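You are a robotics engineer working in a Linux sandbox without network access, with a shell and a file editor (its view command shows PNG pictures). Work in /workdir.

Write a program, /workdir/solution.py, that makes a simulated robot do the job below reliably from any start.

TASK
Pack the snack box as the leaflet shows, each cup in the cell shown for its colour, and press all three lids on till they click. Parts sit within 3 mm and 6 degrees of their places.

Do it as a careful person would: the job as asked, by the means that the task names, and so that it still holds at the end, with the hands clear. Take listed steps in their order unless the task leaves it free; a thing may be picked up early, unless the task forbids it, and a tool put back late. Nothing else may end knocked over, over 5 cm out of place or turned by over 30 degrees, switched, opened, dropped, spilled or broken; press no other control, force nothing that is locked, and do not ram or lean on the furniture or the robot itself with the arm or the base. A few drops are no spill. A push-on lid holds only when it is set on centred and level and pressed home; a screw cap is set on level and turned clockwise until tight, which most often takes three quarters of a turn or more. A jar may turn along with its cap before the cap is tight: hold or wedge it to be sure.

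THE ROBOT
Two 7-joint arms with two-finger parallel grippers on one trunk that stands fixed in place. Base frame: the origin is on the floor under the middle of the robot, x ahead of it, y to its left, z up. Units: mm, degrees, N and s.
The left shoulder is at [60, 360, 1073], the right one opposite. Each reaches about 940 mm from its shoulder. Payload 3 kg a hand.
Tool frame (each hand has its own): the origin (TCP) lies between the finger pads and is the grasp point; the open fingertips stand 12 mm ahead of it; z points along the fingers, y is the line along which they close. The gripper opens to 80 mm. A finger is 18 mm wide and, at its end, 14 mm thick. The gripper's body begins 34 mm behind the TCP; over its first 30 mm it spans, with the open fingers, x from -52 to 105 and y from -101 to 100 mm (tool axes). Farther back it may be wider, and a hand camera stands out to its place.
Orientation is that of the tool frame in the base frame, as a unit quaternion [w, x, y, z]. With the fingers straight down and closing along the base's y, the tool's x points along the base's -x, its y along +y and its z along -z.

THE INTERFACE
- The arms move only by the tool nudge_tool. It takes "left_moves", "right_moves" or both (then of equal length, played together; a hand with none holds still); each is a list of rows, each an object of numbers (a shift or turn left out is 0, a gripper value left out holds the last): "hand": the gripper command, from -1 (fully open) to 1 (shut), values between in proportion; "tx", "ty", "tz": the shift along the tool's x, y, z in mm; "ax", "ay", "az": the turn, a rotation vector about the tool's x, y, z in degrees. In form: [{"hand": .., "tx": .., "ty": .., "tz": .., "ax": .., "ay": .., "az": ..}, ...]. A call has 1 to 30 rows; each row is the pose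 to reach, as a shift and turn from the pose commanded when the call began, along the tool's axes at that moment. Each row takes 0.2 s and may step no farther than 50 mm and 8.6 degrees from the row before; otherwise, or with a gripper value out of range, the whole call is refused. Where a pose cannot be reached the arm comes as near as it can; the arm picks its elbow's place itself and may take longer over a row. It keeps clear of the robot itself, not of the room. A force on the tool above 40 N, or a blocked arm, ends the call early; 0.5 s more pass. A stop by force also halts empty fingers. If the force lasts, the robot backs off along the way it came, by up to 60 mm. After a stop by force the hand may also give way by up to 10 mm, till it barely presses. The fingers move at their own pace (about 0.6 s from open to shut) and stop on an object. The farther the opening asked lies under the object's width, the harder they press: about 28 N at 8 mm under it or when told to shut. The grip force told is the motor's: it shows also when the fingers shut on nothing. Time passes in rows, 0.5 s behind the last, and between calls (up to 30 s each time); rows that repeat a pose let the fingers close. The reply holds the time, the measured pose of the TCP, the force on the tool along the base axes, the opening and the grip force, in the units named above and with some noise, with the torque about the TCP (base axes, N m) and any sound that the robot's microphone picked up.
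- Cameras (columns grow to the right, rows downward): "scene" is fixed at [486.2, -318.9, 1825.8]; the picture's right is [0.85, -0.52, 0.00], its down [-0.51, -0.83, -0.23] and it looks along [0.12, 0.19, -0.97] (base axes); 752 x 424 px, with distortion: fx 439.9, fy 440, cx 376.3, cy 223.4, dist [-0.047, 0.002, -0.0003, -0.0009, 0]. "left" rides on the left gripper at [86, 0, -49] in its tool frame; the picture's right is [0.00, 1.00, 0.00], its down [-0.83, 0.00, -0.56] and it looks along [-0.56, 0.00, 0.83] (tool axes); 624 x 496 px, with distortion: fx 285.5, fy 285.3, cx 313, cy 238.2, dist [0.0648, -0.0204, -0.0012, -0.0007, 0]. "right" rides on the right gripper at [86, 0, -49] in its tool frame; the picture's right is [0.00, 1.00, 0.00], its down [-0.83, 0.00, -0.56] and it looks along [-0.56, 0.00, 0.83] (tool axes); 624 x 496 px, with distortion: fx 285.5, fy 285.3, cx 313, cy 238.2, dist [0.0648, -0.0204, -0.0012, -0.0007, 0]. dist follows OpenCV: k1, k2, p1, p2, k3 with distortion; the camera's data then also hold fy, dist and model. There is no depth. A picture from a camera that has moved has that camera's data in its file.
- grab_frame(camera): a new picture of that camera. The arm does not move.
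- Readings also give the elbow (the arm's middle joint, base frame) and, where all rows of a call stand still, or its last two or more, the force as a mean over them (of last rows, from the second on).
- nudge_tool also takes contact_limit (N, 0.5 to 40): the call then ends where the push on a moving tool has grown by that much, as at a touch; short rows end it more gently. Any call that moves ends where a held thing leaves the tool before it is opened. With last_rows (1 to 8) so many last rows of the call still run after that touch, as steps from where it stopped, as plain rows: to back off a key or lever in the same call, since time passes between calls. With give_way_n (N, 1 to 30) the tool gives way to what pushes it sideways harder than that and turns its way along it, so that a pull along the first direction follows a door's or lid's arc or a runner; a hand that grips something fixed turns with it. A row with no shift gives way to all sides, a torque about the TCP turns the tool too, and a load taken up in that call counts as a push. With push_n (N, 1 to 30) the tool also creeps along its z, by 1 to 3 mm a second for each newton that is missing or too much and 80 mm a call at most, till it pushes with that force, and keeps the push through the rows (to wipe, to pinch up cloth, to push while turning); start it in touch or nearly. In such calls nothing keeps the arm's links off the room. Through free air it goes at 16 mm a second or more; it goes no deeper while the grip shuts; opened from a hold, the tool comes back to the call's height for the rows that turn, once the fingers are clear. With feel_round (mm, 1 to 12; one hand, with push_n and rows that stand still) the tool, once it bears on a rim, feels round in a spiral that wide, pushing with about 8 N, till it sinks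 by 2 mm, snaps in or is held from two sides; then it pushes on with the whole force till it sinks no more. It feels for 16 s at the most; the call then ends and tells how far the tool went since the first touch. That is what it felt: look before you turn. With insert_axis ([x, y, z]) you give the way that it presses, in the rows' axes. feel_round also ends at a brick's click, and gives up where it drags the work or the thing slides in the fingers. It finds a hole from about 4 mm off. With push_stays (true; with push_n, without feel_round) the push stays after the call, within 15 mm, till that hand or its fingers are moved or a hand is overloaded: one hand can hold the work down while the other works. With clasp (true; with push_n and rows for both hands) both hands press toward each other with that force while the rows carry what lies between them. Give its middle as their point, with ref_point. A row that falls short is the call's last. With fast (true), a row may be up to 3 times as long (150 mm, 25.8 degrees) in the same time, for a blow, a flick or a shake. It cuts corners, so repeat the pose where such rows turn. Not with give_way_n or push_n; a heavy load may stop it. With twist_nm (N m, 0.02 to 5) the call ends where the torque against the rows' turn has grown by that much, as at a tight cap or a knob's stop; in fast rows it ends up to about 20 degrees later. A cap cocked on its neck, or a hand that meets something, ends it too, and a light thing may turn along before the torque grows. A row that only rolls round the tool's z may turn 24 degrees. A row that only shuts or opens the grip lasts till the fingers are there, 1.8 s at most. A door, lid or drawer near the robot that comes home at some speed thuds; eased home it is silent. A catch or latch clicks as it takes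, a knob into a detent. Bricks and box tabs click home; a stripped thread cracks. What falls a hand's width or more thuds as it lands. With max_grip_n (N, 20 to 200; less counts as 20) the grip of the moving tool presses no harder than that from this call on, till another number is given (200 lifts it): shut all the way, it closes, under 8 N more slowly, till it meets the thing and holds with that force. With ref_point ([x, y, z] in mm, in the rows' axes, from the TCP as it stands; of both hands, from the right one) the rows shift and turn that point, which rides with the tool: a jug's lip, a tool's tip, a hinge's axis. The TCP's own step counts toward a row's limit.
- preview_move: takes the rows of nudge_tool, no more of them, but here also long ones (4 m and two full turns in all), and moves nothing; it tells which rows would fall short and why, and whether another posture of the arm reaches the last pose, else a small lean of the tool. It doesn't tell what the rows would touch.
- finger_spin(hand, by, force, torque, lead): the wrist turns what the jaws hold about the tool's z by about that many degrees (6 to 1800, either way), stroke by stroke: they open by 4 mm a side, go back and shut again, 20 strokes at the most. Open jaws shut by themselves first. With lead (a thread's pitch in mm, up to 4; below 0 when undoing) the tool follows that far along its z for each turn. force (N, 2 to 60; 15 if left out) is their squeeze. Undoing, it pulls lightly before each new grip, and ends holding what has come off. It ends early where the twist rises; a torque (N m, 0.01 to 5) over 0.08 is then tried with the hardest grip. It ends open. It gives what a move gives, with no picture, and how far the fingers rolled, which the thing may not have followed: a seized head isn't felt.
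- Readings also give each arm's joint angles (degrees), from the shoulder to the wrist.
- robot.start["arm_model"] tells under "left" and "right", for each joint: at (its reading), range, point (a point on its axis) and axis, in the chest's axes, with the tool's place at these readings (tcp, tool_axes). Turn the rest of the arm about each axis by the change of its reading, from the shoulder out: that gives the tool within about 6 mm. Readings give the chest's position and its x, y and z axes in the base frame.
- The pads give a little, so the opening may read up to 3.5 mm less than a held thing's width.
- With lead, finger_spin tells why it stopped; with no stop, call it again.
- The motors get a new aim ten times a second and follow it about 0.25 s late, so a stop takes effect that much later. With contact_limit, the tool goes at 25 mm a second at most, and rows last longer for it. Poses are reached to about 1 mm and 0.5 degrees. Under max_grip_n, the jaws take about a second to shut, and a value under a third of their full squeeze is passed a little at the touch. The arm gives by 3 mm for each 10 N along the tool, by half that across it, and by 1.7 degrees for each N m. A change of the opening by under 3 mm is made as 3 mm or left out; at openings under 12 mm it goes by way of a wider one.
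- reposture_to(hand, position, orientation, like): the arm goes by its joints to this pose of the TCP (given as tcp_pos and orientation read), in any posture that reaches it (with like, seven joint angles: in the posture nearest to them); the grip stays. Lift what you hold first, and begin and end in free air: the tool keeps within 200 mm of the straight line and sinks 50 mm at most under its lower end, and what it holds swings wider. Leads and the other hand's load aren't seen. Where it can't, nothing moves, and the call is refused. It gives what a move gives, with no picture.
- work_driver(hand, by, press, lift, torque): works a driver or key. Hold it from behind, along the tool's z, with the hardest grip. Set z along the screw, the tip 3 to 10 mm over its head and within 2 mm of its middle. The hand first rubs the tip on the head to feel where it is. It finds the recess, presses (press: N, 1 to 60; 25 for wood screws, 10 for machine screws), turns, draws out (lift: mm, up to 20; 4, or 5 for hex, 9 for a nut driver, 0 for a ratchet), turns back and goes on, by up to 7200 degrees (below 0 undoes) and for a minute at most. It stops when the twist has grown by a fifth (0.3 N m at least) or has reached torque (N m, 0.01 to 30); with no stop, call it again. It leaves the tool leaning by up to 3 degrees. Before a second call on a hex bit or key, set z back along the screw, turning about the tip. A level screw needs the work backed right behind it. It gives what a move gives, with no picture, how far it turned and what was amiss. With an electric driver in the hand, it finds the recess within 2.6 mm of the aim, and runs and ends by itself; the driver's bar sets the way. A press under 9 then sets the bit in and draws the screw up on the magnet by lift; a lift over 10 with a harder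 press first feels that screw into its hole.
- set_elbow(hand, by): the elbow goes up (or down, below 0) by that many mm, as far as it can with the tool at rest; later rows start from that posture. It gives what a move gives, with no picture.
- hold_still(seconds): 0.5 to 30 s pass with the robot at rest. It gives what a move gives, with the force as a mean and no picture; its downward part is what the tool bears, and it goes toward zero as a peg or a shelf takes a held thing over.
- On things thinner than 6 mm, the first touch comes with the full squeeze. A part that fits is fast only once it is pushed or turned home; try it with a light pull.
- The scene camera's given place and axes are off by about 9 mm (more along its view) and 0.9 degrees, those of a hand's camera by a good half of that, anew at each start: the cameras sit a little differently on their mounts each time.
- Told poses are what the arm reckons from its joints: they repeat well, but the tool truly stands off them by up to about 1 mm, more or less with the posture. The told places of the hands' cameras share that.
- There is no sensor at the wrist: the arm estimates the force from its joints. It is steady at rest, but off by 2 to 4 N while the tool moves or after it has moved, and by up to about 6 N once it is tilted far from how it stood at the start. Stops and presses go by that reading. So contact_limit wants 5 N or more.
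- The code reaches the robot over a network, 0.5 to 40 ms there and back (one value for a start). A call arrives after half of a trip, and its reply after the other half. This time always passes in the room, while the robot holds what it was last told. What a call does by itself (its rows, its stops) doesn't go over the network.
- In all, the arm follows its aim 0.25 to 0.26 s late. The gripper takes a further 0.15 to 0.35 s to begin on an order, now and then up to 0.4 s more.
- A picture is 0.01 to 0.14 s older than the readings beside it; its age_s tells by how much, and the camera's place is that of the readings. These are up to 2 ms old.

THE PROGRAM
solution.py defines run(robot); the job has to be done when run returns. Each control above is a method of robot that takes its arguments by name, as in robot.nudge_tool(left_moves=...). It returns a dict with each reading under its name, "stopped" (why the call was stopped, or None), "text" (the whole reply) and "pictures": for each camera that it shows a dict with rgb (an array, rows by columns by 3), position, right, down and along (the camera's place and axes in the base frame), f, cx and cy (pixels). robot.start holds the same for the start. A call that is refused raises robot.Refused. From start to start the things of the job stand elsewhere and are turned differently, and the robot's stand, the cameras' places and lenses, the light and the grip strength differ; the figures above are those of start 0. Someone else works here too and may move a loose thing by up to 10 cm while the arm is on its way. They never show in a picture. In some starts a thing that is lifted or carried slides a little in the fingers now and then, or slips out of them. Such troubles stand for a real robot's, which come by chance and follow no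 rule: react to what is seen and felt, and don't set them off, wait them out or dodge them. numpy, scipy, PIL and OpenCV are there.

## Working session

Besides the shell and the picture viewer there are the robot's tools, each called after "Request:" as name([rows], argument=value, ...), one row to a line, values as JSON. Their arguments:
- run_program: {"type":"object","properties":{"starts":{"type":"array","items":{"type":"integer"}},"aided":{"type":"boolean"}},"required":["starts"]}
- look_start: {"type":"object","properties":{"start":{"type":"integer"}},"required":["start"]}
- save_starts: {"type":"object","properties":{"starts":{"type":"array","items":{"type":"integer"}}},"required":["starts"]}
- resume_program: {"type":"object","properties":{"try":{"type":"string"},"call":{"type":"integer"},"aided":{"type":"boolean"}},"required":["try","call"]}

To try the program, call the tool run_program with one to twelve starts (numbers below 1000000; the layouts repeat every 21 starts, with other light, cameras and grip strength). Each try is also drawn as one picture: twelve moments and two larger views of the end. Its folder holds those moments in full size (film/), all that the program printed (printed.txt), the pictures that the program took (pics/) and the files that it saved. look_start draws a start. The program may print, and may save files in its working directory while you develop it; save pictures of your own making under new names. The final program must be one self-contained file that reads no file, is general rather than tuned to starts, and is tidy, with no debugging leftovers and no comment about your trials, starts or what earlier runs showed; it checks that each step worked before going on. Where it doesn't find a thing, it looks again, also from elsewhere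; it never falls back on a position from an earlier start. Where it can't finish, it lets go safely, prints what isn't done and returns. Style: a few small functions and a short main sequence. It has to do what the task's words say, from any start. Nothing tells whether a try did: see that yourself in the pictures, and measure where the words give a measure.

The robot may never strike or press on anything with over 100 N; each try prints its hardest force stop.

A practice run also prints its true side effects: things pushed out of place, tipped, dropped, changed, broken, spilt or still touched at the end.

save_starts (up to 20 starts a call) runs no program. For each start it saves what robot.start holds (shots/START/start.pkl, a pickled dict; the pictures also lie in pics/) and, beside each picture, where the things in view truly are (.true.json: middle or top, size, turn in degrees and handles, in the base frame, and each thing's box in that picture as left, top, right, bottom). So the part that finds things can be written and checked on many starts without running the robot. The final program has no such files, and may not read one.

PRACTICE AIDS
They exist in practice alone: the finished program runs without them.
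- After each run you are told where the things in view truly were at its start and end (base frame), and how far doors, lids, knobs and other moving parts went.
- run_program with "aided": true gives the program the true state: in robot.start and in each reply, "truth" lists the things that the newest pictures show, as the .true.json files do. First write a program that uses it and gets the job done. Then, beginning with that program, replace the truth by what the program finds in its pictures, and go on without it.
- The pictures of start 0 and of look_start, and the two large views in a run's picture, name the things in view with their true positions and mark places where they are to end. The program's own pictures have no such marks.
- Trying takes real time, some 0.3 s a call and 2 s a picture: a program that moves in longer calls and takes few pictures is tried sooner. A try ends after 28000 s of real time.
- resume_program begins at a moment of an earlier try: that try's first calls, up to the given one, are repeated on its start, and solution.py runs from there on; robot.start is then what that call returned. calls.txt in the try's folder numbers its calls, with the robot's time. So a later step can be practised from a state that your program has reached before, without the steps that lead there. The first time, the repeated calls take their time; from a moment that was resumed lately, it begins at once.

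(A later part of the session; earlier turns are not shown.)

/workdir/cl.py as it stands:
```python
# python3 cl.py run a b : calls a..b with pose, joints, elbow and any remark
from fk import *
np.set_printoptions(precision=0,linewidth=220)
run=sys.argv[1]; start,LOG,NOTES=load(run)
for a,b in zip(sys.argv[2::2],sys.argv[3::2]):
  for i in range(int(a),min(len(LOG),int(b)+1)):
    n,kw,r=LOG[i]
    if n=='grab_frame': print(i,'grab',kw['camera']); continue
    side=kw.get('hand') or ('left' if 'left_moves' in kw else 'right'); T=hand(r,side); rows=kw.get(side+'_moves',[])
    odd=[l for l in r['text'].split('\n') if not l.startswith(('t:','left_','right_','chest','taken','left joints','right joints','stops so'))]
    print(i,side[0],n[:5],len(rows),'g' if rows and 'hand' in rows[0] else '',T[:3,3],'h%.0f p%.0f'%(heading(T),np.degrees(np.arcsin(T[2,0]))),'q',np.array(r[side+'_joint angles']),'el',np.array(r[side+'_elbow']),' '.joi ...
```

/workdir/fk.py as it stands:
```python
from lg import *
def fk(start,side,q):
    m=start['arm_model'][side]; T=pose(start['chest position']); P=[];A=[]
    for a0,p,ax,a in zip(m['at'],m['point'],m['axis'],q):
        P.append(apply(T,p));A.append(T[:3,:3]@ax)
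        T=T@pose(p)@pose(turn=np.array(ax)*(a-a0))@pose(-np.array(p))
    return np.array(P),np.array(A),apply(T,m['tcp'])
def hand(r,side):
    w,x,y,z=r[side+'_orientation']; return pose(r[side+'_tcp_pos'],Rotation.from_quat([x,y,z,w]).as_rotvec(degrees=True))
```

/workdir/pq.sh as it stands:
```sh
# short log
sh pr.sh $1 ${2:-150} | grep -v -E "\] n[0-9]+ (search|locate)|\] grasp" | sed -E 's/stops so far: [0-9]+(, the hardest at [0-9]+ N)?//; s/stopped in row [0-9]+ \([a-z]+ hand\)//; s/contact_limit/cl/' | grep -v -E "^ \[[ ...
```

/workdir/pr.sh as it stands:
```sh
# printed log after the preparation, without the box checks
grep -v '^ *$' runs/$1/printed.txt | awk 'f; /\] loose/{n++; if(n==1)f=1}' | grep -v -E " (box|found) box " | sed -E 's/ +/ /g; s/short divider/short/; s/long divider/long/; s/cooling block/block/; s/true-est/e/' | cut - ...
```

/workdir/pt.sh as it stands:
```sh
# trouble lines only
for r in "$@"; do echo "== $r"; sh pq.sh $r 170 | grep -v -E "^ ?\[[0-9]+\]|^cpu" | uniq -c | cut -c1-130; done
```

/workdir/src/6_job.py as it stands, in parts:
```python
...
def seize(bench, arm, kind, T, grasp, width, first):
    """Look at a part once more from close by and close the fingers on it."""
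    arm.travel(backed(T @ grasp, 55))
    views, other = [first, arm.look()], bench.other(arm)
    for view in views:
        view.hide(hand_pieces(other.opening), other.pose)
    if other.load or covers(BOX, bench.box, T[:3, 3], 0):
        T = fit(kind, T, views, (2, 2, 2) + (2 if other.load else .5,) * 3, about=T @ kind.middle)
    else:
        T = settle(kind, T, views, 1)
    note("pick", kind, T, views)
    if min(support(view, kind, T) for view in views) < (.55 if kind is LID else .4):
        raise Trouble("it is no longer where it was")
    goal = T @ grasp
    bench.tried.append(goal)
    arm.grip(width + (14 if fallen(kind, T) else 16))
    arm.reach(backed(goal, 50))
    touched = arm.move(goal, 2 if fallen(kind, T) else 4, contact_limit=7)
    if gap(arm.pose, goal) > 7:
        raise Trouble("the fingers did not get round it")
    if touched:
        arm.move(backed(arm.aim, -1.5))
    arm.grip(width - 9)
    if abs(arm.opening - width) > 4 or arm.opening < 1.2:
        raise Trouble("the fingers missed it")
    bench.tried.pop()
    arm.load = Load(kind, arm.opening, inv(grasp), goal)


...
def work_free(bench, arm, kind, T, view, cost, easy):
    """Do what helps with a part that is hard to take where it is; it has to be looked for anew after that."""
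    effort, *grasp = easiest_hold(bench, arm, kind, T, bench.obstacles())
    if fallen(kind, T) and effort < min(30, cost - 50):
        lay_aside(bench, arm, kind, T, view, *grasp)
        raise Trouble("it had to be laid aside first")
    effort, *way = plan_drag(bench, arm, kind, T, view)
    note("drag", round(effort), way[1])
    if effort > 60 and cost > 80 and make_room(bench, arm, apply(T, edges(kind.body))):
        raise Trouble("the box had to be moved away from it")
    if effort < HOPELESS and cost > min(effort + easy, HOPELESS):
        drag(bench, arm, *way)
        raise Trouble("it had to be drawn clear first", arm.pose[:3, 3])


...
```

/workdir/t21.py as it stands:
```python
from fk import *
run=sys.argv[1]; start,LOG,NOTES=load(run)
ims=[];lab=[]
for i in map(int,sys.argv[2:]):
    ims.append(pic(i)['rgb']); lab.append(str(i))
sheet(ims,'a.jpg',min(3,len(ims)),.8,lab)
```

Request:
run_program(starts=[40,22,25,26,29,31,34,36], aided=true)

```text
start 40: the program ran to its end; ended at 911 s after 486 calls; force stops 2, the hardest at 40 N; side effects: none; picture: runs/020_start40/film.png
truly, at the start (base frame, mm): snack box middle [811.0, 60.0, 767.0], turned -97.0 degrees; cooling block middle [667.0, 430.0, 758.0], turned -92.0 degrees; cooling block middle [664.0, 342.0, 758.0], turned -92.0 degrees; cooling block middle [641.0, 239.0, 758.0], turned -77.0 degrees; short divider middle [660.0, -145.0, 772.0], turned 0.0 degrees; short divider middle [660.0, -185.0, 772.0], turned 0.0 degrees; long divider middle [700.0, -105.0, 762.0], turned 0.0 degrees; pepper cup middle [706.0, -330.0, 770.0], turned -90.0 degrees; cucumber cup middle [622.0, -247.0, 770.0], turned -90.0 degrees; cheese cup middle [706.0, -247.0, 770.0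], turned -90.0 degrees; olive cup middle [570.0, -346.0, 767.0], turned 19.0 degrees; hummus pot middle [790.0, -247.0, 770.0], turned -90.0 degrees; hummus pot middle [790.0, -330.0, 770.0], turned -90.0 degrees; dip lid middle [918.0, -245.0, 753.0], turned 66.0 degrees; dip lid middle [899.0, -335.0, 754.0], turned 70.0 degrees; snack box lid middle [836.0, 336.0, 778.0], turned -92.0 degrees
truly, at the end (base frame, mm): snack box middle [655.0, 98.0, 767.0], turned -92.0 degrees; cooling block middle [652.0, 33.0, 754.0], turned -93.0 degrees; cooling block middle [655.0, 98.0, 754.0], turned -93.0 degrees; cooling block middle [658.0, 165.0, 754.0], turned -92.0 degrees; short divider middle [657.0, 131.0, 768.0], turned -3.0 degrees; short divider middle [654.0, 65.0, 768.0], turned -2.0 degrees; long divider middle [655.0, 98.0, 778.0], turned 88.0 degrees; pepper cup middle [706.0, -330.0, 770.0], turned -90.0 degrees; cucumber cup middle [622.0, -247.0, 770.0], turned -90.0 degrees; cheese cup middle [706.0, -247.0, 770.0], turned -90.0 degrees; hummus pot middle [790.0, -247.0, 770.0], turned -90.0 degrees; hummus pot middle [790.0, -330.0, 770.0], turned -90.0 degrees; dip lid middle [918.0, -245.0, 753.0], turned 66.0 degrees; dip lid middle [899.0, -335.0, 754.0], turned 70.0 degrees; snack box lid middle [836.0, 336.0, 778.0], turned -92.0 degrees; snack box cup board middle [750.0, -225.0, 749.0], turned -90.0 degrees

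start 22: the program ran to its end; ended at 883 s after 483 calls; force stops 0; side effects: none; picture: runs/020_start22/film.png
truly, at the start (base frame, mm): snack box middle [661.0, 0.0, 767.0], turned 8.0 degrees; cooling block middle [566.0, 359.0, 758.0], turned -75.0 degrees; cooling block middle [564.0, 247.0, 758.0], turned -90.0 degrees; cooling block middle [564.0, 159.0, 758.0], turned -90.0 degrees; short divider middle [560.0, -245.0, 772.0], turned 0.0 degrees; short divider middle [560.0, -285.0, 772.0], turned 0.0 degrees; long divider middle [600.0, -205.0, 762.0], turned 0.0 degrees; pepper cup middle [613.0, -451.0, 770.0], turned -40.0 degrees; cucumber cup middle [522.0, -347.0, 770.0], turned -90.0 degrees; cheese cup middle [606.0, -347.0, 770.0], turned -90.0 degrees; olive cup middle [508.0, -437.0, 770.0], turned -25.0 degrees; hummus pot middle [678.0, -330.0, 770.0], turned -6.0 degrees; hummus pot middle [690.0, -430.0, 770.0], turned -90.0 degrees; dip lid middle [865.0, -341.0, 746.0], turned -58.0 degrees; dip lid middle [777.0, -430.0, 754.0], turned -90.0 degrees; snack box lid middle [736.0, 247.0, 778.0], turned -90.0 degrees
truly, at the end (base frame, mm): snack box middle [659.0, 8.0, 767.0], turned 6.0 degrees; cooling block middle [592.0, 3.0, 754.0], turned -174.0 degrees; cooling block middle [659.0, 9.0, 754.0], turned -174.0 degrees; cooling block middle [726.0, 16.0, 754.0], turned -175.0 degrees; short divider middle [692.0, 11.0, 768.0], turned -85.0 degrees; short divider middle [626.0, 5.0, 768.0], turned 96.0 degrees; long divider middle [658.0, 9.0, 778.0], turned 5.0 degrees; pepper cup middle [610.0, -444.0, 770.0], turned -40.0 degrees; cucumber cup middle [520.0, -340.0, 770.0], turned -90.0 degrees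; cheese cup middle [604.0, -340.0, 770.0], turned -91.0 degrees; olive cup middle [505.0, -429.0, 770.0], turned -26.0 degrees; hummus pot middle [676.0, -324.0, 770.0], turned -7.0 degrees; hummus pot middle [687.0, -424.0, 770.0], turned -91.0 degrees; dip lid middle [865.0, -341.0, 746.0], turned -58.0 degrees; dip lid middle [774.0, -425.0, 754.0], turned -91.0 degrees; snack box lid middle [736.0, 247.0, 778.0], turned -90.0 degrees

start 25: the program ran to its end; ended at 348 s after 212 calls; force stops 0; side effects: none; picture: runs/020_start25/film.png
truly, at the start (base frame, mm): snack box middle [639.0, 77.0, 767.0], turned -72.0 degrees; cooling block middle [522.0, 455.0, 758.0], turned -87.0 degrees; cooling block middle [553.0, 358.0, 758.0], turned -92.0 degrees; cooling block middle [550.0, 270.0, 758.0], turned -92.0 degrees; short divider middle [545.0, -147.0, 772.0], turned 1.0 degrees; short divider middle [545.0, -187.0, 772.0], turned 1.0 degrees; long divider middle [584.0, -107.0, 762.0], turned 1.0 degrees; pepper cup middle [594.0, -332.0, 770.0], turned -89.0 degrees; cucumber cup middle [659.0, -171.0, 770.0], turned -179.0 degrees; cheese cup middle [592.0, -249.0, 770.0], turned -89.0 degrees; olive cup middle [510.0, -333.0, 770.0], turned -89.0 degrees; hummus pot middle [676.0, -247.0, 770.0], turned -89.0 degrees; hummus pot middle [684.0, -348.0, 770.0], turned 55.0 degrees; dip lid middle [760.0, -226.0, 754.0], turned 53.0 degrees; dip lid middle [765.0, -329.0, 754.0], turned -89.0 degrees; snack box lid middle [725.0, 352.0, 778.0], turned -92.0 degrees
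truly, at the end (base frame, mm): snack box middle [641.0, 78.0, 767.0], turned -72.0 degrees; cooling block middle [661.0, 16.0, 754.0], turned -72.0 degrees; cooling block middle [641.0, 79.0, 754.0], turned -72.0 degrees; cooling block middle [620.0, 142.0, 754.0], turned -72.0 degrees; short divider middle [651.0, 47.0, 768.0], turned 18.0 degrees; short divider middle [631.0, 110.0, 768.0], turned 18.0 degrees; long divider middle [641.0, 79.0, 778.0], turned 108.0 degrees; pepper cup middle [594.0, -332.0, 770.0], turned -89.0 degrees; cucumber cup middle [659.0, -171.0, 770.0], turned -179.0 degrees; cheese cup middle [592.0, -249.0, 770.0], turned -89.0 degrees; olive cup middle [510.0, -333.0, 770.0], turned -89.0 degrees; hummus pot middle [676.0, -247.0, 770.0], turned -89.0 degrees; dip lid middle [760.0, -226.0, 754.0], turned 53.0 degrees; dip lid middle [765.0, -329.0, 754.0], turned -89.0 degrees; snack box lid middle [725.0, 352.0, 778.0], turned -92.0 degrees; snack box cup board middle [636.0, -226.0, 749.0], turned -89.0 degrees

start 26: the program ran to its end; ended at 828 s after 409 calls; force stops 0; side effects: none; picture: runs/020_start26/film.png
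truly, at the start (base frame, mm): snack box middle [722.0, 107.0, 767.0], turned 178.0 degrees; cooling block middle [673.0, 461.0, 758.0], turned -97.0 degrees; cooling block middle [663.0, 374.0, 758.0], turned -97.0 degrees; cooling block middle [652.0, 287.0, 758.0], turned -97.0 degrees; short divider middle [653.0, -162.0, 772.0], turned 0.0 degrees; short divider middle [654.0, -202.0, 772.0], turned 0.0 degrees; long divider middle [693.0, -122.0, 762.0], turned 0.0 degrees; pepper cup middle [700.0, -347.0, 770.0], turned -90.0 degrees; cucumber cup middle [585.0, -252.0, 770.0], turned -140.0 degrees; cheese cup middle [780.0, -269.0, 770.0], turned 31.0 degrees; olive cup middle [616.0, -347.0, 770.0], turned -90.0 degrees; hummus pot middle [778.0, -174.0, 770.0], turned -68.0 degrees; hummus pot middle [784.0, -346.0, 770.0], turned -90.0 degrees; dip lid middle [876.0, -37.0, 746.0], turned 110.0 degrees; dip lid middle [872.0, -346.0, 754.0], turned -90.0 degrees; snack box lid middle [833.0, 353.0, 778.0], turned -97.0 degrees
truly, at the end (base frame, mm): snack box middle [660.0, 1.0, 767.0], turned 178.0 degrees; cooling block middle [673.0, 461.0, 758.0], turned -97.0 degrees; cooling block middle [663.0, 374.0, 758.0], turned -97.0 degrees; cooling block middle [652.0, 287.0, 758.0], turned -97.0 degrees; short divider middle [653.0, -169.0, 765.0], turned 3.0 degrees; short divider middle [694.0, -1.0, 768.0], turned 88.0 degrees; long divider middle [694.0, -153.0, 762.0], turned 3.0 degrees; pepper cup middle [712.0, -377.0, 770.0], turned -87.0 degrees; cucumber cup middle [592.0, -288.0, 770.0], turned -137.0 degrees; cheese cup middle [788.0, -295.0, 770.0], turned 34.0 degrees; olive cup middle [628.0, -381.0, 770.0], turned -87.0 degrees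; hummus pot middle [796.0, -206.0, 770.0], turned -63.0 degrees; hummus pot middle [796.0, -371.0, 770.0], turned -87.0 degrees; dip lid middle [876.0, -37.0, 746.0], turned 110.0 degrees; dip lid middle [883.0, -369.0, 754.0], turned -87.0 degrees; snack box lid middle [833.0, 353.0, 778.0], turned -97.0 degrees

start 29: the program ran to its end; ended at 896 s after 492 calls; force stops 0; side effects: none; picture: runs/020_start29/film.png
truly, at the start (base frame, mm): snack box middle [716.0, 8.0, 767.0], turned 6.0 degrees; cooling block middle [585.0, 388.0, 758.0], turned -114.0 degrees; cooling block middle [601.0, 292.0, 758.0], turned -90.0 degrees; cooling block middle [585.0, 173.0, 758.0], turned 45.0 degrees; short divider middle [610.0, -195.0, 772.0], turned 0.0 degrees; short divider middle [610.0, -235.0, 772.0], turned 0.0 degrees; long divider middle [650.0, -155.0, 762.0], turned 0.0 degrees; pepper cup middle [629.0, -395.0, 770.0], turned 118.0 degrees; cucumber cup middle [522.0, -300.0, 767.0], turned -6.0 degrees; cheese cup middle [656.0, -297.0, 770.0], turned -90.0 degrees; olive cup middle [770.0, -208.0, 770.0], turned -130.0 degrees; hummus pot middle [740.0, -297.0, 770.0], turned -90.0 degrees; hummus pot middle [740.0, -380.0, 770.0], turned -90.0 degrees; dip lid middle [862.0, -303.0, 754.0], turned -179.0 degrees; dip lid middle [828.0, -380.0, 754.0], turned -90.0 degrees; snack box lid middle [773.0, 292.0, 778.0], turned -90.0 degrees
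truly, at the end (base frame, mm): snack box middle [625.0, 40.0, 767.0], turned 6.0 degrees; cooling block middle [559.0, 34.0, 754.0], turned -174.0 degrees; cooling block middle [626.0, 40.0, 754.0], turned -174.0 degrees; cooling block middle [694.0, 48.0, 754.0], turned 6.0 degrees; short divider middle [592.0, 37.0, 768.0], turned 96.0 degrees; short divider middle [658.0, 43.0, 768.0], turned -84.0 degrees; long divider middle [625.0, 40.0, 778.0], turned 6.0 degrees; pepper cup middle [629.0, -395.0, 770.0], turned 118.0 degrees; cucumber cup middle [519.0, -300.0, 767.0], turned -6.0 degrees; cheese cup middle [656.0, -297.0, 770.0], turned -90.0 degrees; olive cup middle [772.0, -211.0, 770.0], turned -130.0 degrees; hummus pot middle [740.0, -297.0, 770.0], turned -90.0 degrees; hummus pot middle [740.0, -380.0, 770.0], turned -90.0 degrees; dip lid middle [862.0, -303.0, 754.0], turned -179.0 degrees; dip lid middle [827.0, -380.0, 754.0], turned -90.0 degrees; snack box lid middle [773.0, 292.0, 778.0], turned -90.0 degrees

start 31: the program ran to its end; ended at 703 s after 400 calls; force stops 1, the hardest at 40 N; side effects: none; picture: runs/020_start31/film.png
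truly, at the start (base frame, mm): snack box middle [674.0, 60.0, 767.0], turned -96.0 degrees; cooling block middle [569.0, 422.0, 758.0], turned -89.0 degrees; cooling block middle [570.0, 334.0, 758.0], turned -89.0 degrees; cooling block middle [571.0, 246.0, 758.0], turned -89.0 degrees; short divider middle [557.0, -165.0, 772.0], turned 2.0 degrees; short divider middle [558.0, -205.0, 772.0], turned 2.0 degrees; long divider middle [595.0, -123.0, 762.0], turned 2.0 degrees; pepper cup middle [592.0, -351.0, 770.0], turned 11.0 degrees; cucumber cup middle [523.0, -268.0, 770.0], turned -88.0 degrees; cheese cup middle [607.0, -265.0, 770.0], turned -88.0 degrees; olive cup middle [480.0, -351.0, 768.0], turned 57.0 degrees; hummus pot middle [702.0, -273.0, 770.0], turned -179.0 degrees; hummus pot middle [694.0, -345.0, 770.0], turned -88.0 degrees; dip lid middle [778.0, -259.0, 754.0], turned -88.0 degrees; dip lid middle [781.0, -342.0, 754.0], turned -88.0 degrees; snack box lid middle [742.0, 336.0, 778.0], turned -89.0 degrees
truly, at the end (base frame, mm): snack box middle [634.0, 45.0, 767.0], turned -95.0 degrees; cooling block middle [628.0, -21.0, 754.0], turned -95.0 degrees; cooling block middle [633.0, 46.0, 754.0], turned -94.0 degrees; cooling block middle [639.0, 113.0, 754.0], turned -95.0 degrees; short divider middle [631.0, 12.0, 768.0], turned -5.0 degrees; short divider middle [637.0, 78.0, 768.0], turned -5.0 degrees; long divider middle [633.0, 46.0, 778.0], turned 85.0 degrees; pepper cup middle [591.0, -349.0, 770.0], turned 11.0 degrees; cucumber cup middle [522.0, -266.0, 770.0], turned -88.0 degrees; cheese cup middle [617.0, -272.0, 770.0], turned -83.0 degrees; olive cup middle [478.0, -348.0, 768.0], turned 59.0 degrees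; hummus pot middle [702.0, -272.0, 770.0], turned -180.0 degrees; hummus pot middle [693.0, -344.0, 770.0], turned -88.0 degrees; dip lid middle [777.0, -258.0, 754.0], turned -88.0 degrees; dip lid middle [780.0, -341.0, 754.0], turned -88.0 degrees; snack box lid middle [742.0, 336.0, 778.0], turned -89.0 degrees

start 34: the program ran to its end; ended at 1337 s after 720 calls; force stops 2, the hardest at 40 N; side effects: none; picture: runs/020_start34/film.png
truly, at the start (base frame, mm): snack box middle [719.0, -65.0, 767.0], turned -12.0 degrees; cooling block middle [656.0, 335.0, 758.0], turned -89.0 degrees; cooling block middle [659.0, 247.0, 758.0], turned -89.0 degrees; cooling block middle [661.0, 159.0, 758.0], turned -89.0 degrees; short divider middle [643.0, -265.0, 772.0], turned 2.0 degrees; short divider middle [644.0, -305.0, 772.0], turned 2.0 degrees; long divider middle [681.0, -224.0, 762.0], turned 2.0 degrees; pepper cup middle [784.0, -280.0, 770.0], turned -73.0 degrees; cucumber cup middle [608.0, -368.0, 770.0], turned -88.0 degrees; cheese cup middle [707.0, -366.0, 770.0], turned -88.0 degrees; olive cup middle [610.0, -451.0, 770.0], turned -88.0 degrees; hummus pot middle [694.0, -448.0, 770.0], turned 104.0 degrees; hummus pot middle [778.0, -446.0, 770.0], turned -88.0 degrees; dip lid middle [901.0, -338.0, 754.0], turned -178.0 degrees; dip lid middle [854.0, -469.0, 754.0], turned 16.0 degrees; snack box lid middle [831.0, 251.0, 778.0], turned -89.0 degrees
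truly, at the end (base frame, mm): snack box middle [662.0, 31.0, 767.0], turned 1.0 degrees; cooling block middle [729.0, 33.0, 754.0], turned -179.0 degrees; cooling block middle [661.0, 31.0, 754.0], turned -179.0 degrees; cooling block middle [594.0, 32.0, 754.0], turned -180.0 degrees; short divider middle [630.0, 31.0, 768.0], turned 91.0 degrees; short divider middle [696.0, 32.0, 768.0], turned 91.0 degrees; long divider middle [663.0, 31.0, 778.0], turned 0.0 degrees; pepper cup middle [784.0, -282.0, 770.0], turned -72.0 degrees; cucumber cup middle [608.0, -368.0, 770.0], turned -88.0 degrees; cheese cup middle [707.0, -366.0, 770.0], turned -88.0 degrees; olive cup middle [610.0, -451.0, 770.0], turned -88.0 degrees; hummus pot middle [694.0, -449.0, 770.0], turned 104.0 degrees; hummus pot middle [778.0, -446.0, 770.0], turned -88.0 degrees; dip lid middle [902.0, -339.0, 754.0], turned -178.0 degrees; dip lid middle [854.0, -470.0, 754.0], turned 16.0 degrees; snack box lid middle [831.0, 251.0, 778.0], turned -89.0 degrees

start 36: the program ran to its end; ended at 465 s after 283 calls; force stops 0; side effects: none; picture: runs/020_start36/film.png
truly, at the start (base frame, mm): snack box middle [681.0, 78.0, 767.0], turned -153.0 degrees; cooling block middle [535.0, 450.0, 758.0], turned 50.0 degrees; cooling block middle [563.0, 344.0, 758.0], turned -86.0 degrees; cooling block middle [569.0, 256.0, 758.0], turned -86.0 degrees; short divider middle [560.0, -145.0, 772.0], turned 0.0 degrees; short divider middle [560.0, -185.0, 772.0], turned 0.0 degrees; long divider middle [600.0, -105.0, 762.0], turned 0.0 degrees; pepper cup middle [606.0, -330.0, 770.0], turned -90.0 degrees; cucumber cup middle [689.0, -162.0, 770.0], turned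 27.0 degrees; cheese cup middle [606.0, -247.0, 770.0], turned -90.0 degrees; olive cup middle [522.0, -330.0, 770.0], turned -90.0 degrees; hummus pot middle [496.0, -239.0, 770.0], turned -81.0 degrees; hummus pot middle [681.0, -319.0, 770.0], turned 88.0 degrees; dip lid middle [796.0, -224.0, 754.0], turned -124.0 degrees; dip lid middle [771.0, -344.0, 754.0], turned -117.0 degrees; snack box lid middle [734.0, 356.0, 778.0], turned -86.0 degrees
truly, at the end (base frame, mm): snack box middle [645.0, 32.0, 767.0], turned -153.0 degrees; cooling block middle [586.0, 1.0, 754.0], turned 27.0 degrees; cooling block middle [645.0, 32.0, 754.0], turned -153.0 degrees; cooling block middle [703.0, 63.0, 754.0], turned -153.0 degrees; short divider middle [615.0, 16.0, 768.0], turned 117.0 degrees; short divider middle [674.0, 47.0, 768.0], turned 117.0 degrees; long divider middle [645.0, 32.0, 778.0], turned 27.0 degrees; pepper cup middle [606.0, -330.0, 770.0], turned -90.0 degrees; cucumber cup middle [689.0, -162.0, 770.0], turned 27.0 degrees; cheese cup middle [606.0, -247.0, 770.0], turned -90.0 degrees; olive cup middle [522.0, -330.0, 770.0], turned -90.0 degrees; hummus pot middle [496.0, -239.0, 770.0], turned -81.0 degrees; hummus pot middle [681.0, -319.0, 770.0], turned 88.0 degrees; dip lid middle [796.0, -224.0, 754.0], turned -124.0 degrees; dip lid middle [771.0, -344.0, 754.0], turned -117.0 degrees; snack box lid middle [734.0, 356.0, 778.0], turned -86.0 degrees
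```

```bash
cd /workdir && sh pt.sh $(ls runs | grep ^020) | cut -c1-110 | paste -sd'|' | sed -E 's/ +/ /g; s/\|== /\n/g; s/\| 1 /|/g; s/ at row [0-9/+]+//g; s/it had to be //g; s/the fingers did not get round it/MISS/g'; for s in 40 31 34; do echo "== $s"; sh pq.sh 020_start$s 200 | grep -B4 -E "^ \[.*passed its" | cut -c1-170; done; echo == 26; sh pq.sh 020_start26 170 | sed -n '/TEST/,$p' | grep -v -E "after|block|short by|cpu" | tail -24 | cut -c1-150
```

```text
== 020_start22|short: TEST drop|short: it does not go into its place|short: it is no longer where it was| 3 short: drawn clear first|short: TEST drop|short: drawn clear first|long: TEST drop
020_start25
020_start26|short: TEST drop| 15 short: drawn clear first|TEST gave up: short the short divider could not be packed|Stopped, as the short could not be packed. Not done: short divider, block, cooling block, cooling bloc
020_start29|short: TEST drop|short: the box had to be moved away from it| 2 short: drawn clear first| 3 short: MISS|short: the box had to be moved away from it|short: drawn clear first|block: it does not go into its place
020_start31|short: TEST drop|short: TEST drop| 4 short: drawn clear first|short: MISS|short: : the force on the tool passed its limit at 40 N (the readings are from after the stop); the co|long: TEST drop
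020_start34|short: TEST drop|short: MISS|short: drawn clear first|short: MISS|short: drawn clear first|short: the box had to be moved away from it|short: : the force on the tool passed its limit at 40 N (the readings are from after the stop); the co| 2 short: drawn clear first|short: TEST drop|short: the fingers missed it|short: it does not go into its place|short: drawn clear first|short: laid aside first|short: : the force on the tool passed its limit at 40 N (the readings are from after the stop); the co|long: TEST drop|long: MISS|long: drawn clear first
020_start36|short: TEST drop|short: TEST drop|long: TEST drop
020_start40|short: TEST drop| 2 short: drawn clear first|short: TEST drop| 3 short: drawn clear first|short: it slipped out of the right hand|short: : the force on the tool passed its limit at 40 N (the readings are from after the stop); the co|block: : the force on the tool passed its limit at 40 N (the readings are from after the stop); the co
== 40
[286] handover 42.7 [37, 41, 78] [56. -7. 24.] [-18. 0. 42.] [0. 0. 0.] [560. 99. 930.]
[286] drag 84 [32. 14.2 0. ]
[289] n49 pick short (732.2,-69.3,741.5) y71.4 t90.0 sup [0.98, 0.97] | e [ 0.3 -0.7 -0.5] y3.0 t90
 [292] right t569.5 {'cl': 7} [786.3, -42.0, 753.1] F [0.8, 2.2, 2.3] open 61.9 0.1  TOUCH
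 [294] right t571.2 {} [786.3, -42.0, 753.1] F [-0.9, 2.0, 1.4] open 56.5 0.1 : the force on the tool passed its limit at 40 N (the readings are from after the stop)
--
[342] short by False [ 0.2 -0.3 0.3 0.2 0.1 0.1]
[348] n58 after short (656.7,130.9,742.5) y-2.5 t0.3 sup [0.93] off [ 0. -0.1 -1.5 0.1 -0.2 0. ] | e [ 0.4 -0.9 1.5] y-3.0 t0
[350] drag 13 [10.8 33.3 0. ]
 [353] left t686.6 {'cl': 6} [640.2, 241.6, 779.9] F [0.5, -1.7, 0.4] open 0.0 20.9  TOUCH
 [355] left t689.6 {'push_n': 5, 'cl': 22} [648.4, 270.2, 781.3] F [0.5, -0.1, 1.3] open 10.0 0.1 : the force on the tool passed its limit at 40 N (the readings 
== 31
short: the fingers did not get round it
[239] n39 stray short (518.8,-120.2,740.7) y2.0 t0.0 sup [0.46, 0.82, 1.0] | e [ 1.2 -13.8 3.3] y2.0 t38
[243] n41 pick short (518.8,-119.4,739.6) y1.8 t0.0 sup [0.95, 0.91] | e [ 1.2 -14.6 4.4] y2.0 t38
 [245] right t449.5 {'cl': 7} [520.0, -120.2, 787.4] F [-1.1, -1.8, 1.2] open 19.6 0.6  TOUCH
 [247] right t452.4 {} [522.6, -130.5, 793.3] F [2.1, -4.2, -0.4] open 2.6 33.3 : the force on the tool passed its limit at 40 N (the readings are from after the stop)
== 34
[219] n40 stray short (642.4,-179.7,740.7) y-24.7 t90.0 sup [1.0, 0.99, 0.99] | e [-0.3 -0.5 0.3] y22.0 t90
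[221] handover 39.5 [17, 18, 48] [-20. -7. 24.] [35. 0. 44.] [0. 0. 0.] [560. 29. 930.]
[224] n42 pick short (643.6,-179.0,741.0) y84.0 t90.0 sup [0.96, 0.96] | e [-1.6 -1.2 0. ] y22.0 t90
 [227] right t439.2 {'cl': 7} [615.8, -164.2, 752.3] F [0.9, -0.1, 0.6] open 61.6 0.0  TOUCH
 [229] right t441.2 {} [616.3, -163.2, 752.5] F [1.2, 0.2, -0.1] open 46.8 33.9 : the force on the tool passed its limit at 40 N (the readings are from after the stop)
--
[469] n76 stray short (634.8,-131.1,740.9) y-83.1 t90.0 sup [0.99, 0.99, 1.0] | e [-0.3 -0.2 0.1] y101.0 t90
[473] handover 11.2 [0, 0, 0] [40. 7. 24.] [-35. 0. 42.] [0. 0. 0.] [560. 31. 930.]
[477] n80 pick short (634.5,-129.6,741.4) y22.3 t90.0 sup [0.73, 0.96] | e [ 0.1 -1.6 -0.4] y101.0 t90
 [480] right t914.4 {'cl': 7} [619.5, -173.6, 752.5] F [0.1, -0.4, 1.3] open 62.0 0.0  TOUCH
 [482] right t916.3 {} [619.5, -173.7, 752.5] F [-0.9, -0.2, 3.9] open 46.8 40.4 : the force on the tool passed its limit at 40 N (the readings are from after the stop)
== 26
[319] drag 53 [49.9 2.7 -0. ]
 [322] right t648.6 {'cl': 6} [612.9, -171.8, 789.9] F [0.6, -0.5, 1.7] open 0.0 32.2  TOUCH
short: it had to be drawn clear first
[336] n52 stray short (654.7,-186.7,748.3) y3.2 t49.5 sup [1.0, 0.98, 0.95] | e [ 0.3 -1.6 1.1] y3.0 t49
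[338] handover inf []
[338] drag 98 [49.9 2.9 -0. ]
 [341] right t689.5 {'cl': 6} [654.6, -168.8, 790.4] F [1.4, -1.4, 3.8] open 0.0 33.1  TOUCH
short: it had to be drawn clear first
[355] n55 stray short (696.6,-184.3,748.4) y3.2 t49.6 sup [0.99, 0.96, 0.95] | e [ 0.5 -1. 1.1] y3.0 t49
[357] handover inf []
[357] drag 8 [ -3.7 -34.8 0. ]
 [361] right t731.4 {'cl': 6} [696.6, -166.2, 789.9] F [0.8, -3.0, 0.4] open 0.0 33.5  TOUCH
short: it had to be drawn clear first
[375] n58 stray short (696.5,-185.2,748.3) y3.3 t50.5 sup [0.98, 0.96, 0.95] | e [ 0.6 -1.3 1.4] y3.0 t50
[377] handover inf []
[377] drag 18 [ 54.8 -24.4 0. ]
 [380] right t772.2 {'cl': 6} [696.4, -166.5, 789.6] F [0.7, -1.4, 1.0] open 0.0 21.8  TOUCH
short: it had to be drawn clear first
[394] n61 stray short (697.2,-184.9,748.4) y3.3 t50.4 sup [0.99, 0.95, 0.95] | e [ 0.9 -1.5 1.3] y3.0 t50
[396] handover inf []
[396] drag 29 [-49.9 -3. 0. ]
 [399] right t814.0 {'cl': 6} [696.9, -167.1, 789.6] F [-2.3, -0.6, 3.7] open 0.0 33.1  TOUCH
short: it had to be drawn clear first
TEST gave up: short the short divider could not be packed
```

```bash
cd /workdir && for s in 22 29 34; do echo "== $s"; sh pr.sh 020_start$s 200 | grep -v -E "search|grasp" | grep -B22 "does not go into" | grep -v "^ *\[.*TOUCH" | tail -14 | cut -c1-170; done
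```

```text
== 22
[65] n7 locate short (559.5,-246.0,748.8) y-0.1 t0.0 sup [0.96] off [ 0.3 -0.1 -0.1 0. -0. -0.1] | e [ 0.5 1. -0.8] y0.0 t0
[68] n8 pick short (559.3,-246.1,749.3) y-0.1 t0.0 sup [0.96, 0.96] | e [ 0.7 1.1 -1.3] y0.0 t0
short: TEST drop at row 5/4+18
[83] n10 stray short (580.3,-200.8,747.2) y1.8 t10.1 sup [0.0, 1.0, 1.0] | e [ 2.5 -11.3 -2.8] y0.0 t37
[85] n11 locate short (580.2,-201.2,747.2) y1.8 t10.2 sup [0.92] off [-0.1 -0.4 -0. -0. 0.1 -0.1] | e [ 2.5 -11. -2.8] y0.0 t37
[87] n12 pick short (568.3,-198.9,746.1) y0.3 t11.5 sup [0.41, 0.77] | e [ 13.9 -13.1 -1.6] y0.0 t37
[102] short by True [ 1.1 -0.2 -25.8 0. -0.2 -0.1]
[109] short by True [ -0.8 -0.3 -26.2 -0. 0.3 -0.1]
[116] short by True [ 0.1 -0.3 -25.2 -0.2 -0.1 -0.1]
[123] short by True [ -0.2 0.3 -25.7 0.1 -0.4 -0.1]
[130] short by True [ 0.1 0.6 -25.1 0.1 0.3 -0.1]
short: it does not go into its place
== 29
[306] handover 17.1 [5, 30, 67] [40. -7. 24.] [-35. 0. 42.] [0. 0. 0.] [560. 46. 930.]
[310] n62 pick short (750.4,-87.4,741.7) y140.5 t90.0 sup [0.99, 0.97] | e [-0.4 -1.1 -0.7] y-12.0 t90
[318] n63 lifted short (750.6,-87.0,849.6) y24.8 t89.7 sup [0.78] off [ 0. 3.3 -0.2 0.1 -0.6 0.3] | e [-0.3 -0.5 0.3] y-11.0 t90
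[324] n64 pick short (559.4,47.9,927.6) y-7.4 t49.6 sup [0.97, 0.92] | e [ 0.5 0.5 -0.1] y-30.0 t50
[342] short by False [ 0.4 -0.4 0. -0. 0.2 -0. ]
[348] n67 after short (657.2,48.6,745.0) y-84.5 t0.3 sup [0.92] off [ 0.3 -0. 1. 0. 0.3 -0. ] | e [-0.2 -0.5 -1. ] y-84.0 t0
[350] n68 locate block (584.4,174.8,747.9) y-43.9 t0.0 sup [1.0] off [-1.6 1.3 -0.1 0. 0. 1.5] | e [0.6 0.2 0.1] y46.0 t0
[353] n69 pick block (584.3,174.7,748.1) y-43.8 t0.0 sup [1.0, 1.0] | e [ 0.7 0.3 -0.1] y46.0 t0
[363] short by True [ 0.3 0.1 -5.9 -0. 0.4 -0.2]
[366] short by True [ 0.4 0.9 -4.2 0.1 0.2 -0.2]
[369] short by True [ 1.3 0.1 -3.9 -0. 0.3 -0.2]
[372] short by True [ 0.3 0.5 -3.7 -0. 0.3 -0.2]
[375] short by True [ 0.2 -0.4 -3.9 -0. 0.3 -0.2]
block: it does not go into its place
== 34
[324] n58 pick short (654.8,54.9,778.0) y-157.3 t90.0 sup [0.56, 0.58] | e [ 7.3 -17.6 -8. ] y-67.0 t90
short: the fingers missed it
[342] n60 stray short (661.7,37.8,769.6) y-157.2 t90.0 sup [1.0, 0.99, 0.76] | e [ 0.4 -0.5 0.4] y-67.0 t90
[344] n61 locate short (655.9,51.4,777.8) y-157.1 t90.0 sup [0.56] off [-16.8 2.1 0. -0. 0. -0.1] | e [ 6.2 -14.1 -7.8] y-67.0 t90
[344] handover 9.6 [0, 0, 0] [-24. 10. 24.] [-18. 0. 42.] [0. 0. 0.] [560. 29. 930.]
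[346] n62 pick short (656.0,51.7,776.7) y-157.3 t90.1 sup [0.57, 0.6] | e [ 6.1 -14.4 -6.7] y-67.0 t90
[353] n63 lifted short (656.2,51.9,886.3) y-157.6 t90.2 sup [0.48] off [ 0.2 -0.8 -0. 0. 0.1 0. ] | e [ 5.9 -13.6 -6.2] y-67.0 t90
[362] n64 pick short (559.2,31.6,927.7) y-82.3 t50.0 sup [0.96, 0.89] | e [-4.4 10.7 -3.1] y115.0 t49
[379] short by True [ -1.5 0.3 -45.9 -0.1 1.5 -0.1]
[385] short by True [ -1.3 0.6 -45.4 -0.2 1.3 0.1]
[391] short by True [ -2. 0. -45.2 -0.2 1.6 0.1]
[397] short by True [ -0.3 1. -44.5 0.2 1.1 -0.4]
[403] short by True [ -1.5 0. -44.1 0.2 1.6 0.2]
short: it does not go into its place
```

```bash
cd /workdir && sh pr.sh 020_start29 200 | grep -v -E "search" | sed -n '/n67 after/,/n8[0-9] after/p' | cut -c1-170 | head -40; W=0 python3 cl.py 020_start29 355 364 | cut -c1-200; python3 t21.py 020_start29 347 352 359
```

```text
[348] n67 after short (657.2,48.6,745.0) y-84.5 t0.3 sup [0.92] off [ 0.3 -0. 1. 0. 0.3 -0. ] | e [-0.2 -0.5 -1. ] y-84.0 t0
[350] n68 locate block (584.4,174.8,747.9) y-43.9 t0.0 sup [1.0] off [-1.6 1.3 -0.1 0. 0. 1.5] | e [0.6 0.2 0.1] y46.0 t0
[350] grasp 0 5 4
[353] n69 pick block (584.3,174.7,748.1) y-43.8 t0.0 sup [1.0, 1.0] | e [ 0.7 0.3 -0.1] y46.0 t0
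 [362] left t699.3 {'contact_limit': 7} [690.5, 51.9, 814.6] F [0.8, 0.8, -1.5] open 29.6 30.2 stopped in row 8 (left hand) TOUCH
[363] short by True [ 0.3 0.1 -5.9 -0. 0.4 -0.2]
 [365] left t703.9 {'contact_limit': 7} [692.4, 52.3, 813.0] F [-0.1, 0.7, -2.0] open 29.6 30.7 stopped in row 9 (left hand) TOUCH
[366] short by True [ 0.4 0.9 -4.2 0.1 0.2 -0.2]
 [368] left t708.4 {'contact_limit': 7} [689.2, 52.9, 812.7] F [0.0, 0.6, 1.1] open 29.6 30.0 stopped in row 9 (left hand) TOUCH
[369] short by True [ 1.3 0.1 -3.9 -0. 0.3 -0.2]
 [371] left t712.8 {'contact_limit': 7} [691.0, 50.1, 812.4] F [1.0, -0.1, -1.8] open 29.6 30.3 stopped in row 8 (left hand) TOUCH
[372] short by True [ 0.3 0.5 -3.7 -0. 0.3 -0.2]
 [374] left t717.2 {'contact_limit': 7} [689.8, 53.9, 812.6] F [-0.2, 0.6, -0.3] open 29.6 30.6 stopped in row 9 (left hand) TOUCH
[375] short by True [ 0.2 -0.4 -3.9 -0. 0.3 -0.2]
block: it does not go into its place
 [382] left t730.1 {'contact_limit': 7} [584.4, 174.7, 774.0] F [1.3, 1.5, -0.9] open 29.6 30.4 stopped in row 11 (left hand) TOUCH
[393] n72 stray block (583.6,175.9,748.1) y-43.7 t0.0 sup [1.0, 1.0, 1.0] | e [ 0.4 0.1 -0.1] y46.0 t0
[395] n73 locate block (583.6,176.3,748.3) y-43.9 t0.0 sup [1.0] off [-0.3 0.3 0.2 -0. 0. -0.1] | e [ 0.4 -0.3 -0.3] y46.0 t0
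[395] grasp 0 5 4
[398] n74 pick block (583.4,176.1,748.1) y-43.7 t0.0 sup [1.0, 1.0] | e [ 0.6 -0.1 -0.1] y46.0 t0
 [407] left t766.5 {'contact_limit': 7} [690.5, 52.1, 816.5] F [1.7, -0.5, -2.4] open 29.6 29.9 stopped in row 8 (left hand) TOUCH
[408] short by True [ 0.7 0.1 -7.7 -0. 0.1 0.1]
[411] short by False [ 0. 0.5 -3.6 -0.1 0.4 -0.2]
[417] n77 after block (691.8,48.3,741.4) y-84.1 t1.0 sup [0.95] off [-0.9 2.4 -2.6 -0.1 -1. -0.1] | e [ 0.2 -0.4 2.6] y6.0 t0
[419] n78 locate block (600.4,292.0,748.1) y-0.0 t0.0 sup [1.0] off [-0.1 0.1 -0.2 -0. 0. 0.2] | e [ 0.6 -0. -0.1] y-90.0 t0
[419] grasp 0 5 4
[422] n79 pick block (600.3,291.6,748.2) y0.1 t0.0 sup [1.0, 1.0] | e [ 0.7 0.4 -0.2] y-90.0 t0
[432] short by False [ 0.5 0.4 0.1 -0.1 -0.1 0.1]
[438] n82 after block (624.9,40.0,742.1) y-84.5 t1.4 sup [0.96] off [ 0.1 0.9 -1.9 1.2 -0.8 -0.3] | e [ 0.3 -0.1 1.9] y-174.0 t0
355 l nudge 14  [584. 174. 771.] h-44 p5 q [ 21.  33.  -1. 121.  -3.  31. -21.] el [ 286.  275. 1293.] 
356 l nudge 3 g [584. 174. 771.] h-44 p5 q [ 21.  33.  -1. 121.  -3.  31. -21.] el [ 286.  275. 1293.] 
357 l nudge 4  [584. 174. 845.] h-44 p5 q [ 21.  24.  -1. 122.  -3.  39. -22.] el [ 249.  290. 1330.] 
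358 l nudge 11  [690.  52. 845.] h-84 p5 q [ 23.  44.   5.  87. -10.  52. -52.] el [ 314.  246. 1244.] 
359 l nudge 2  [690.  52. 842.] h-84 p5 q [ 23.  44.   5.  87. -10.  52. -52.] el [ 315.  245. 1242.] 
360 grab right
361 l nudge 2  [690.  52. 836.] h-84 p5 q [ 23.  45.   5.  87. -10.  52. -52.] el [ 316.  245. 1239.] 
362 l nudge 8  [690.  52. 815.] h-84 p5 q [ 23.  47.   5.  86. -10.  50. -51.] el [ 322.  240. 1227.] 
363 l nudge 4  [691.  52. 836.] h-84 p5 q [ 23.  45.   5.  86. -10.  52. -51.] el [ 316.  243. 1238.] 
364 l nudge 2  [692.  52. 837.] h-84 p5 q [ 23.  45.   5.  86. -10.  52. -52.] el [ 317.  245. 1238.] Traceback (most recent call last):
  File "/workdir/t21.py", line 5, in <module>
    ims.append(pic(i)['rgb']); lab.append(str(i))
               ~~~^^^
  File "/workdir/lg.py", line 8, in pic
    def pic(i): return list(LOG[i][2]['pictures'].values())[0]
                       ~~~~~~~~~~~~~~~~~~~~~~~~~~~~~~~~~~~~^^^
IndexError: list index out of range
```

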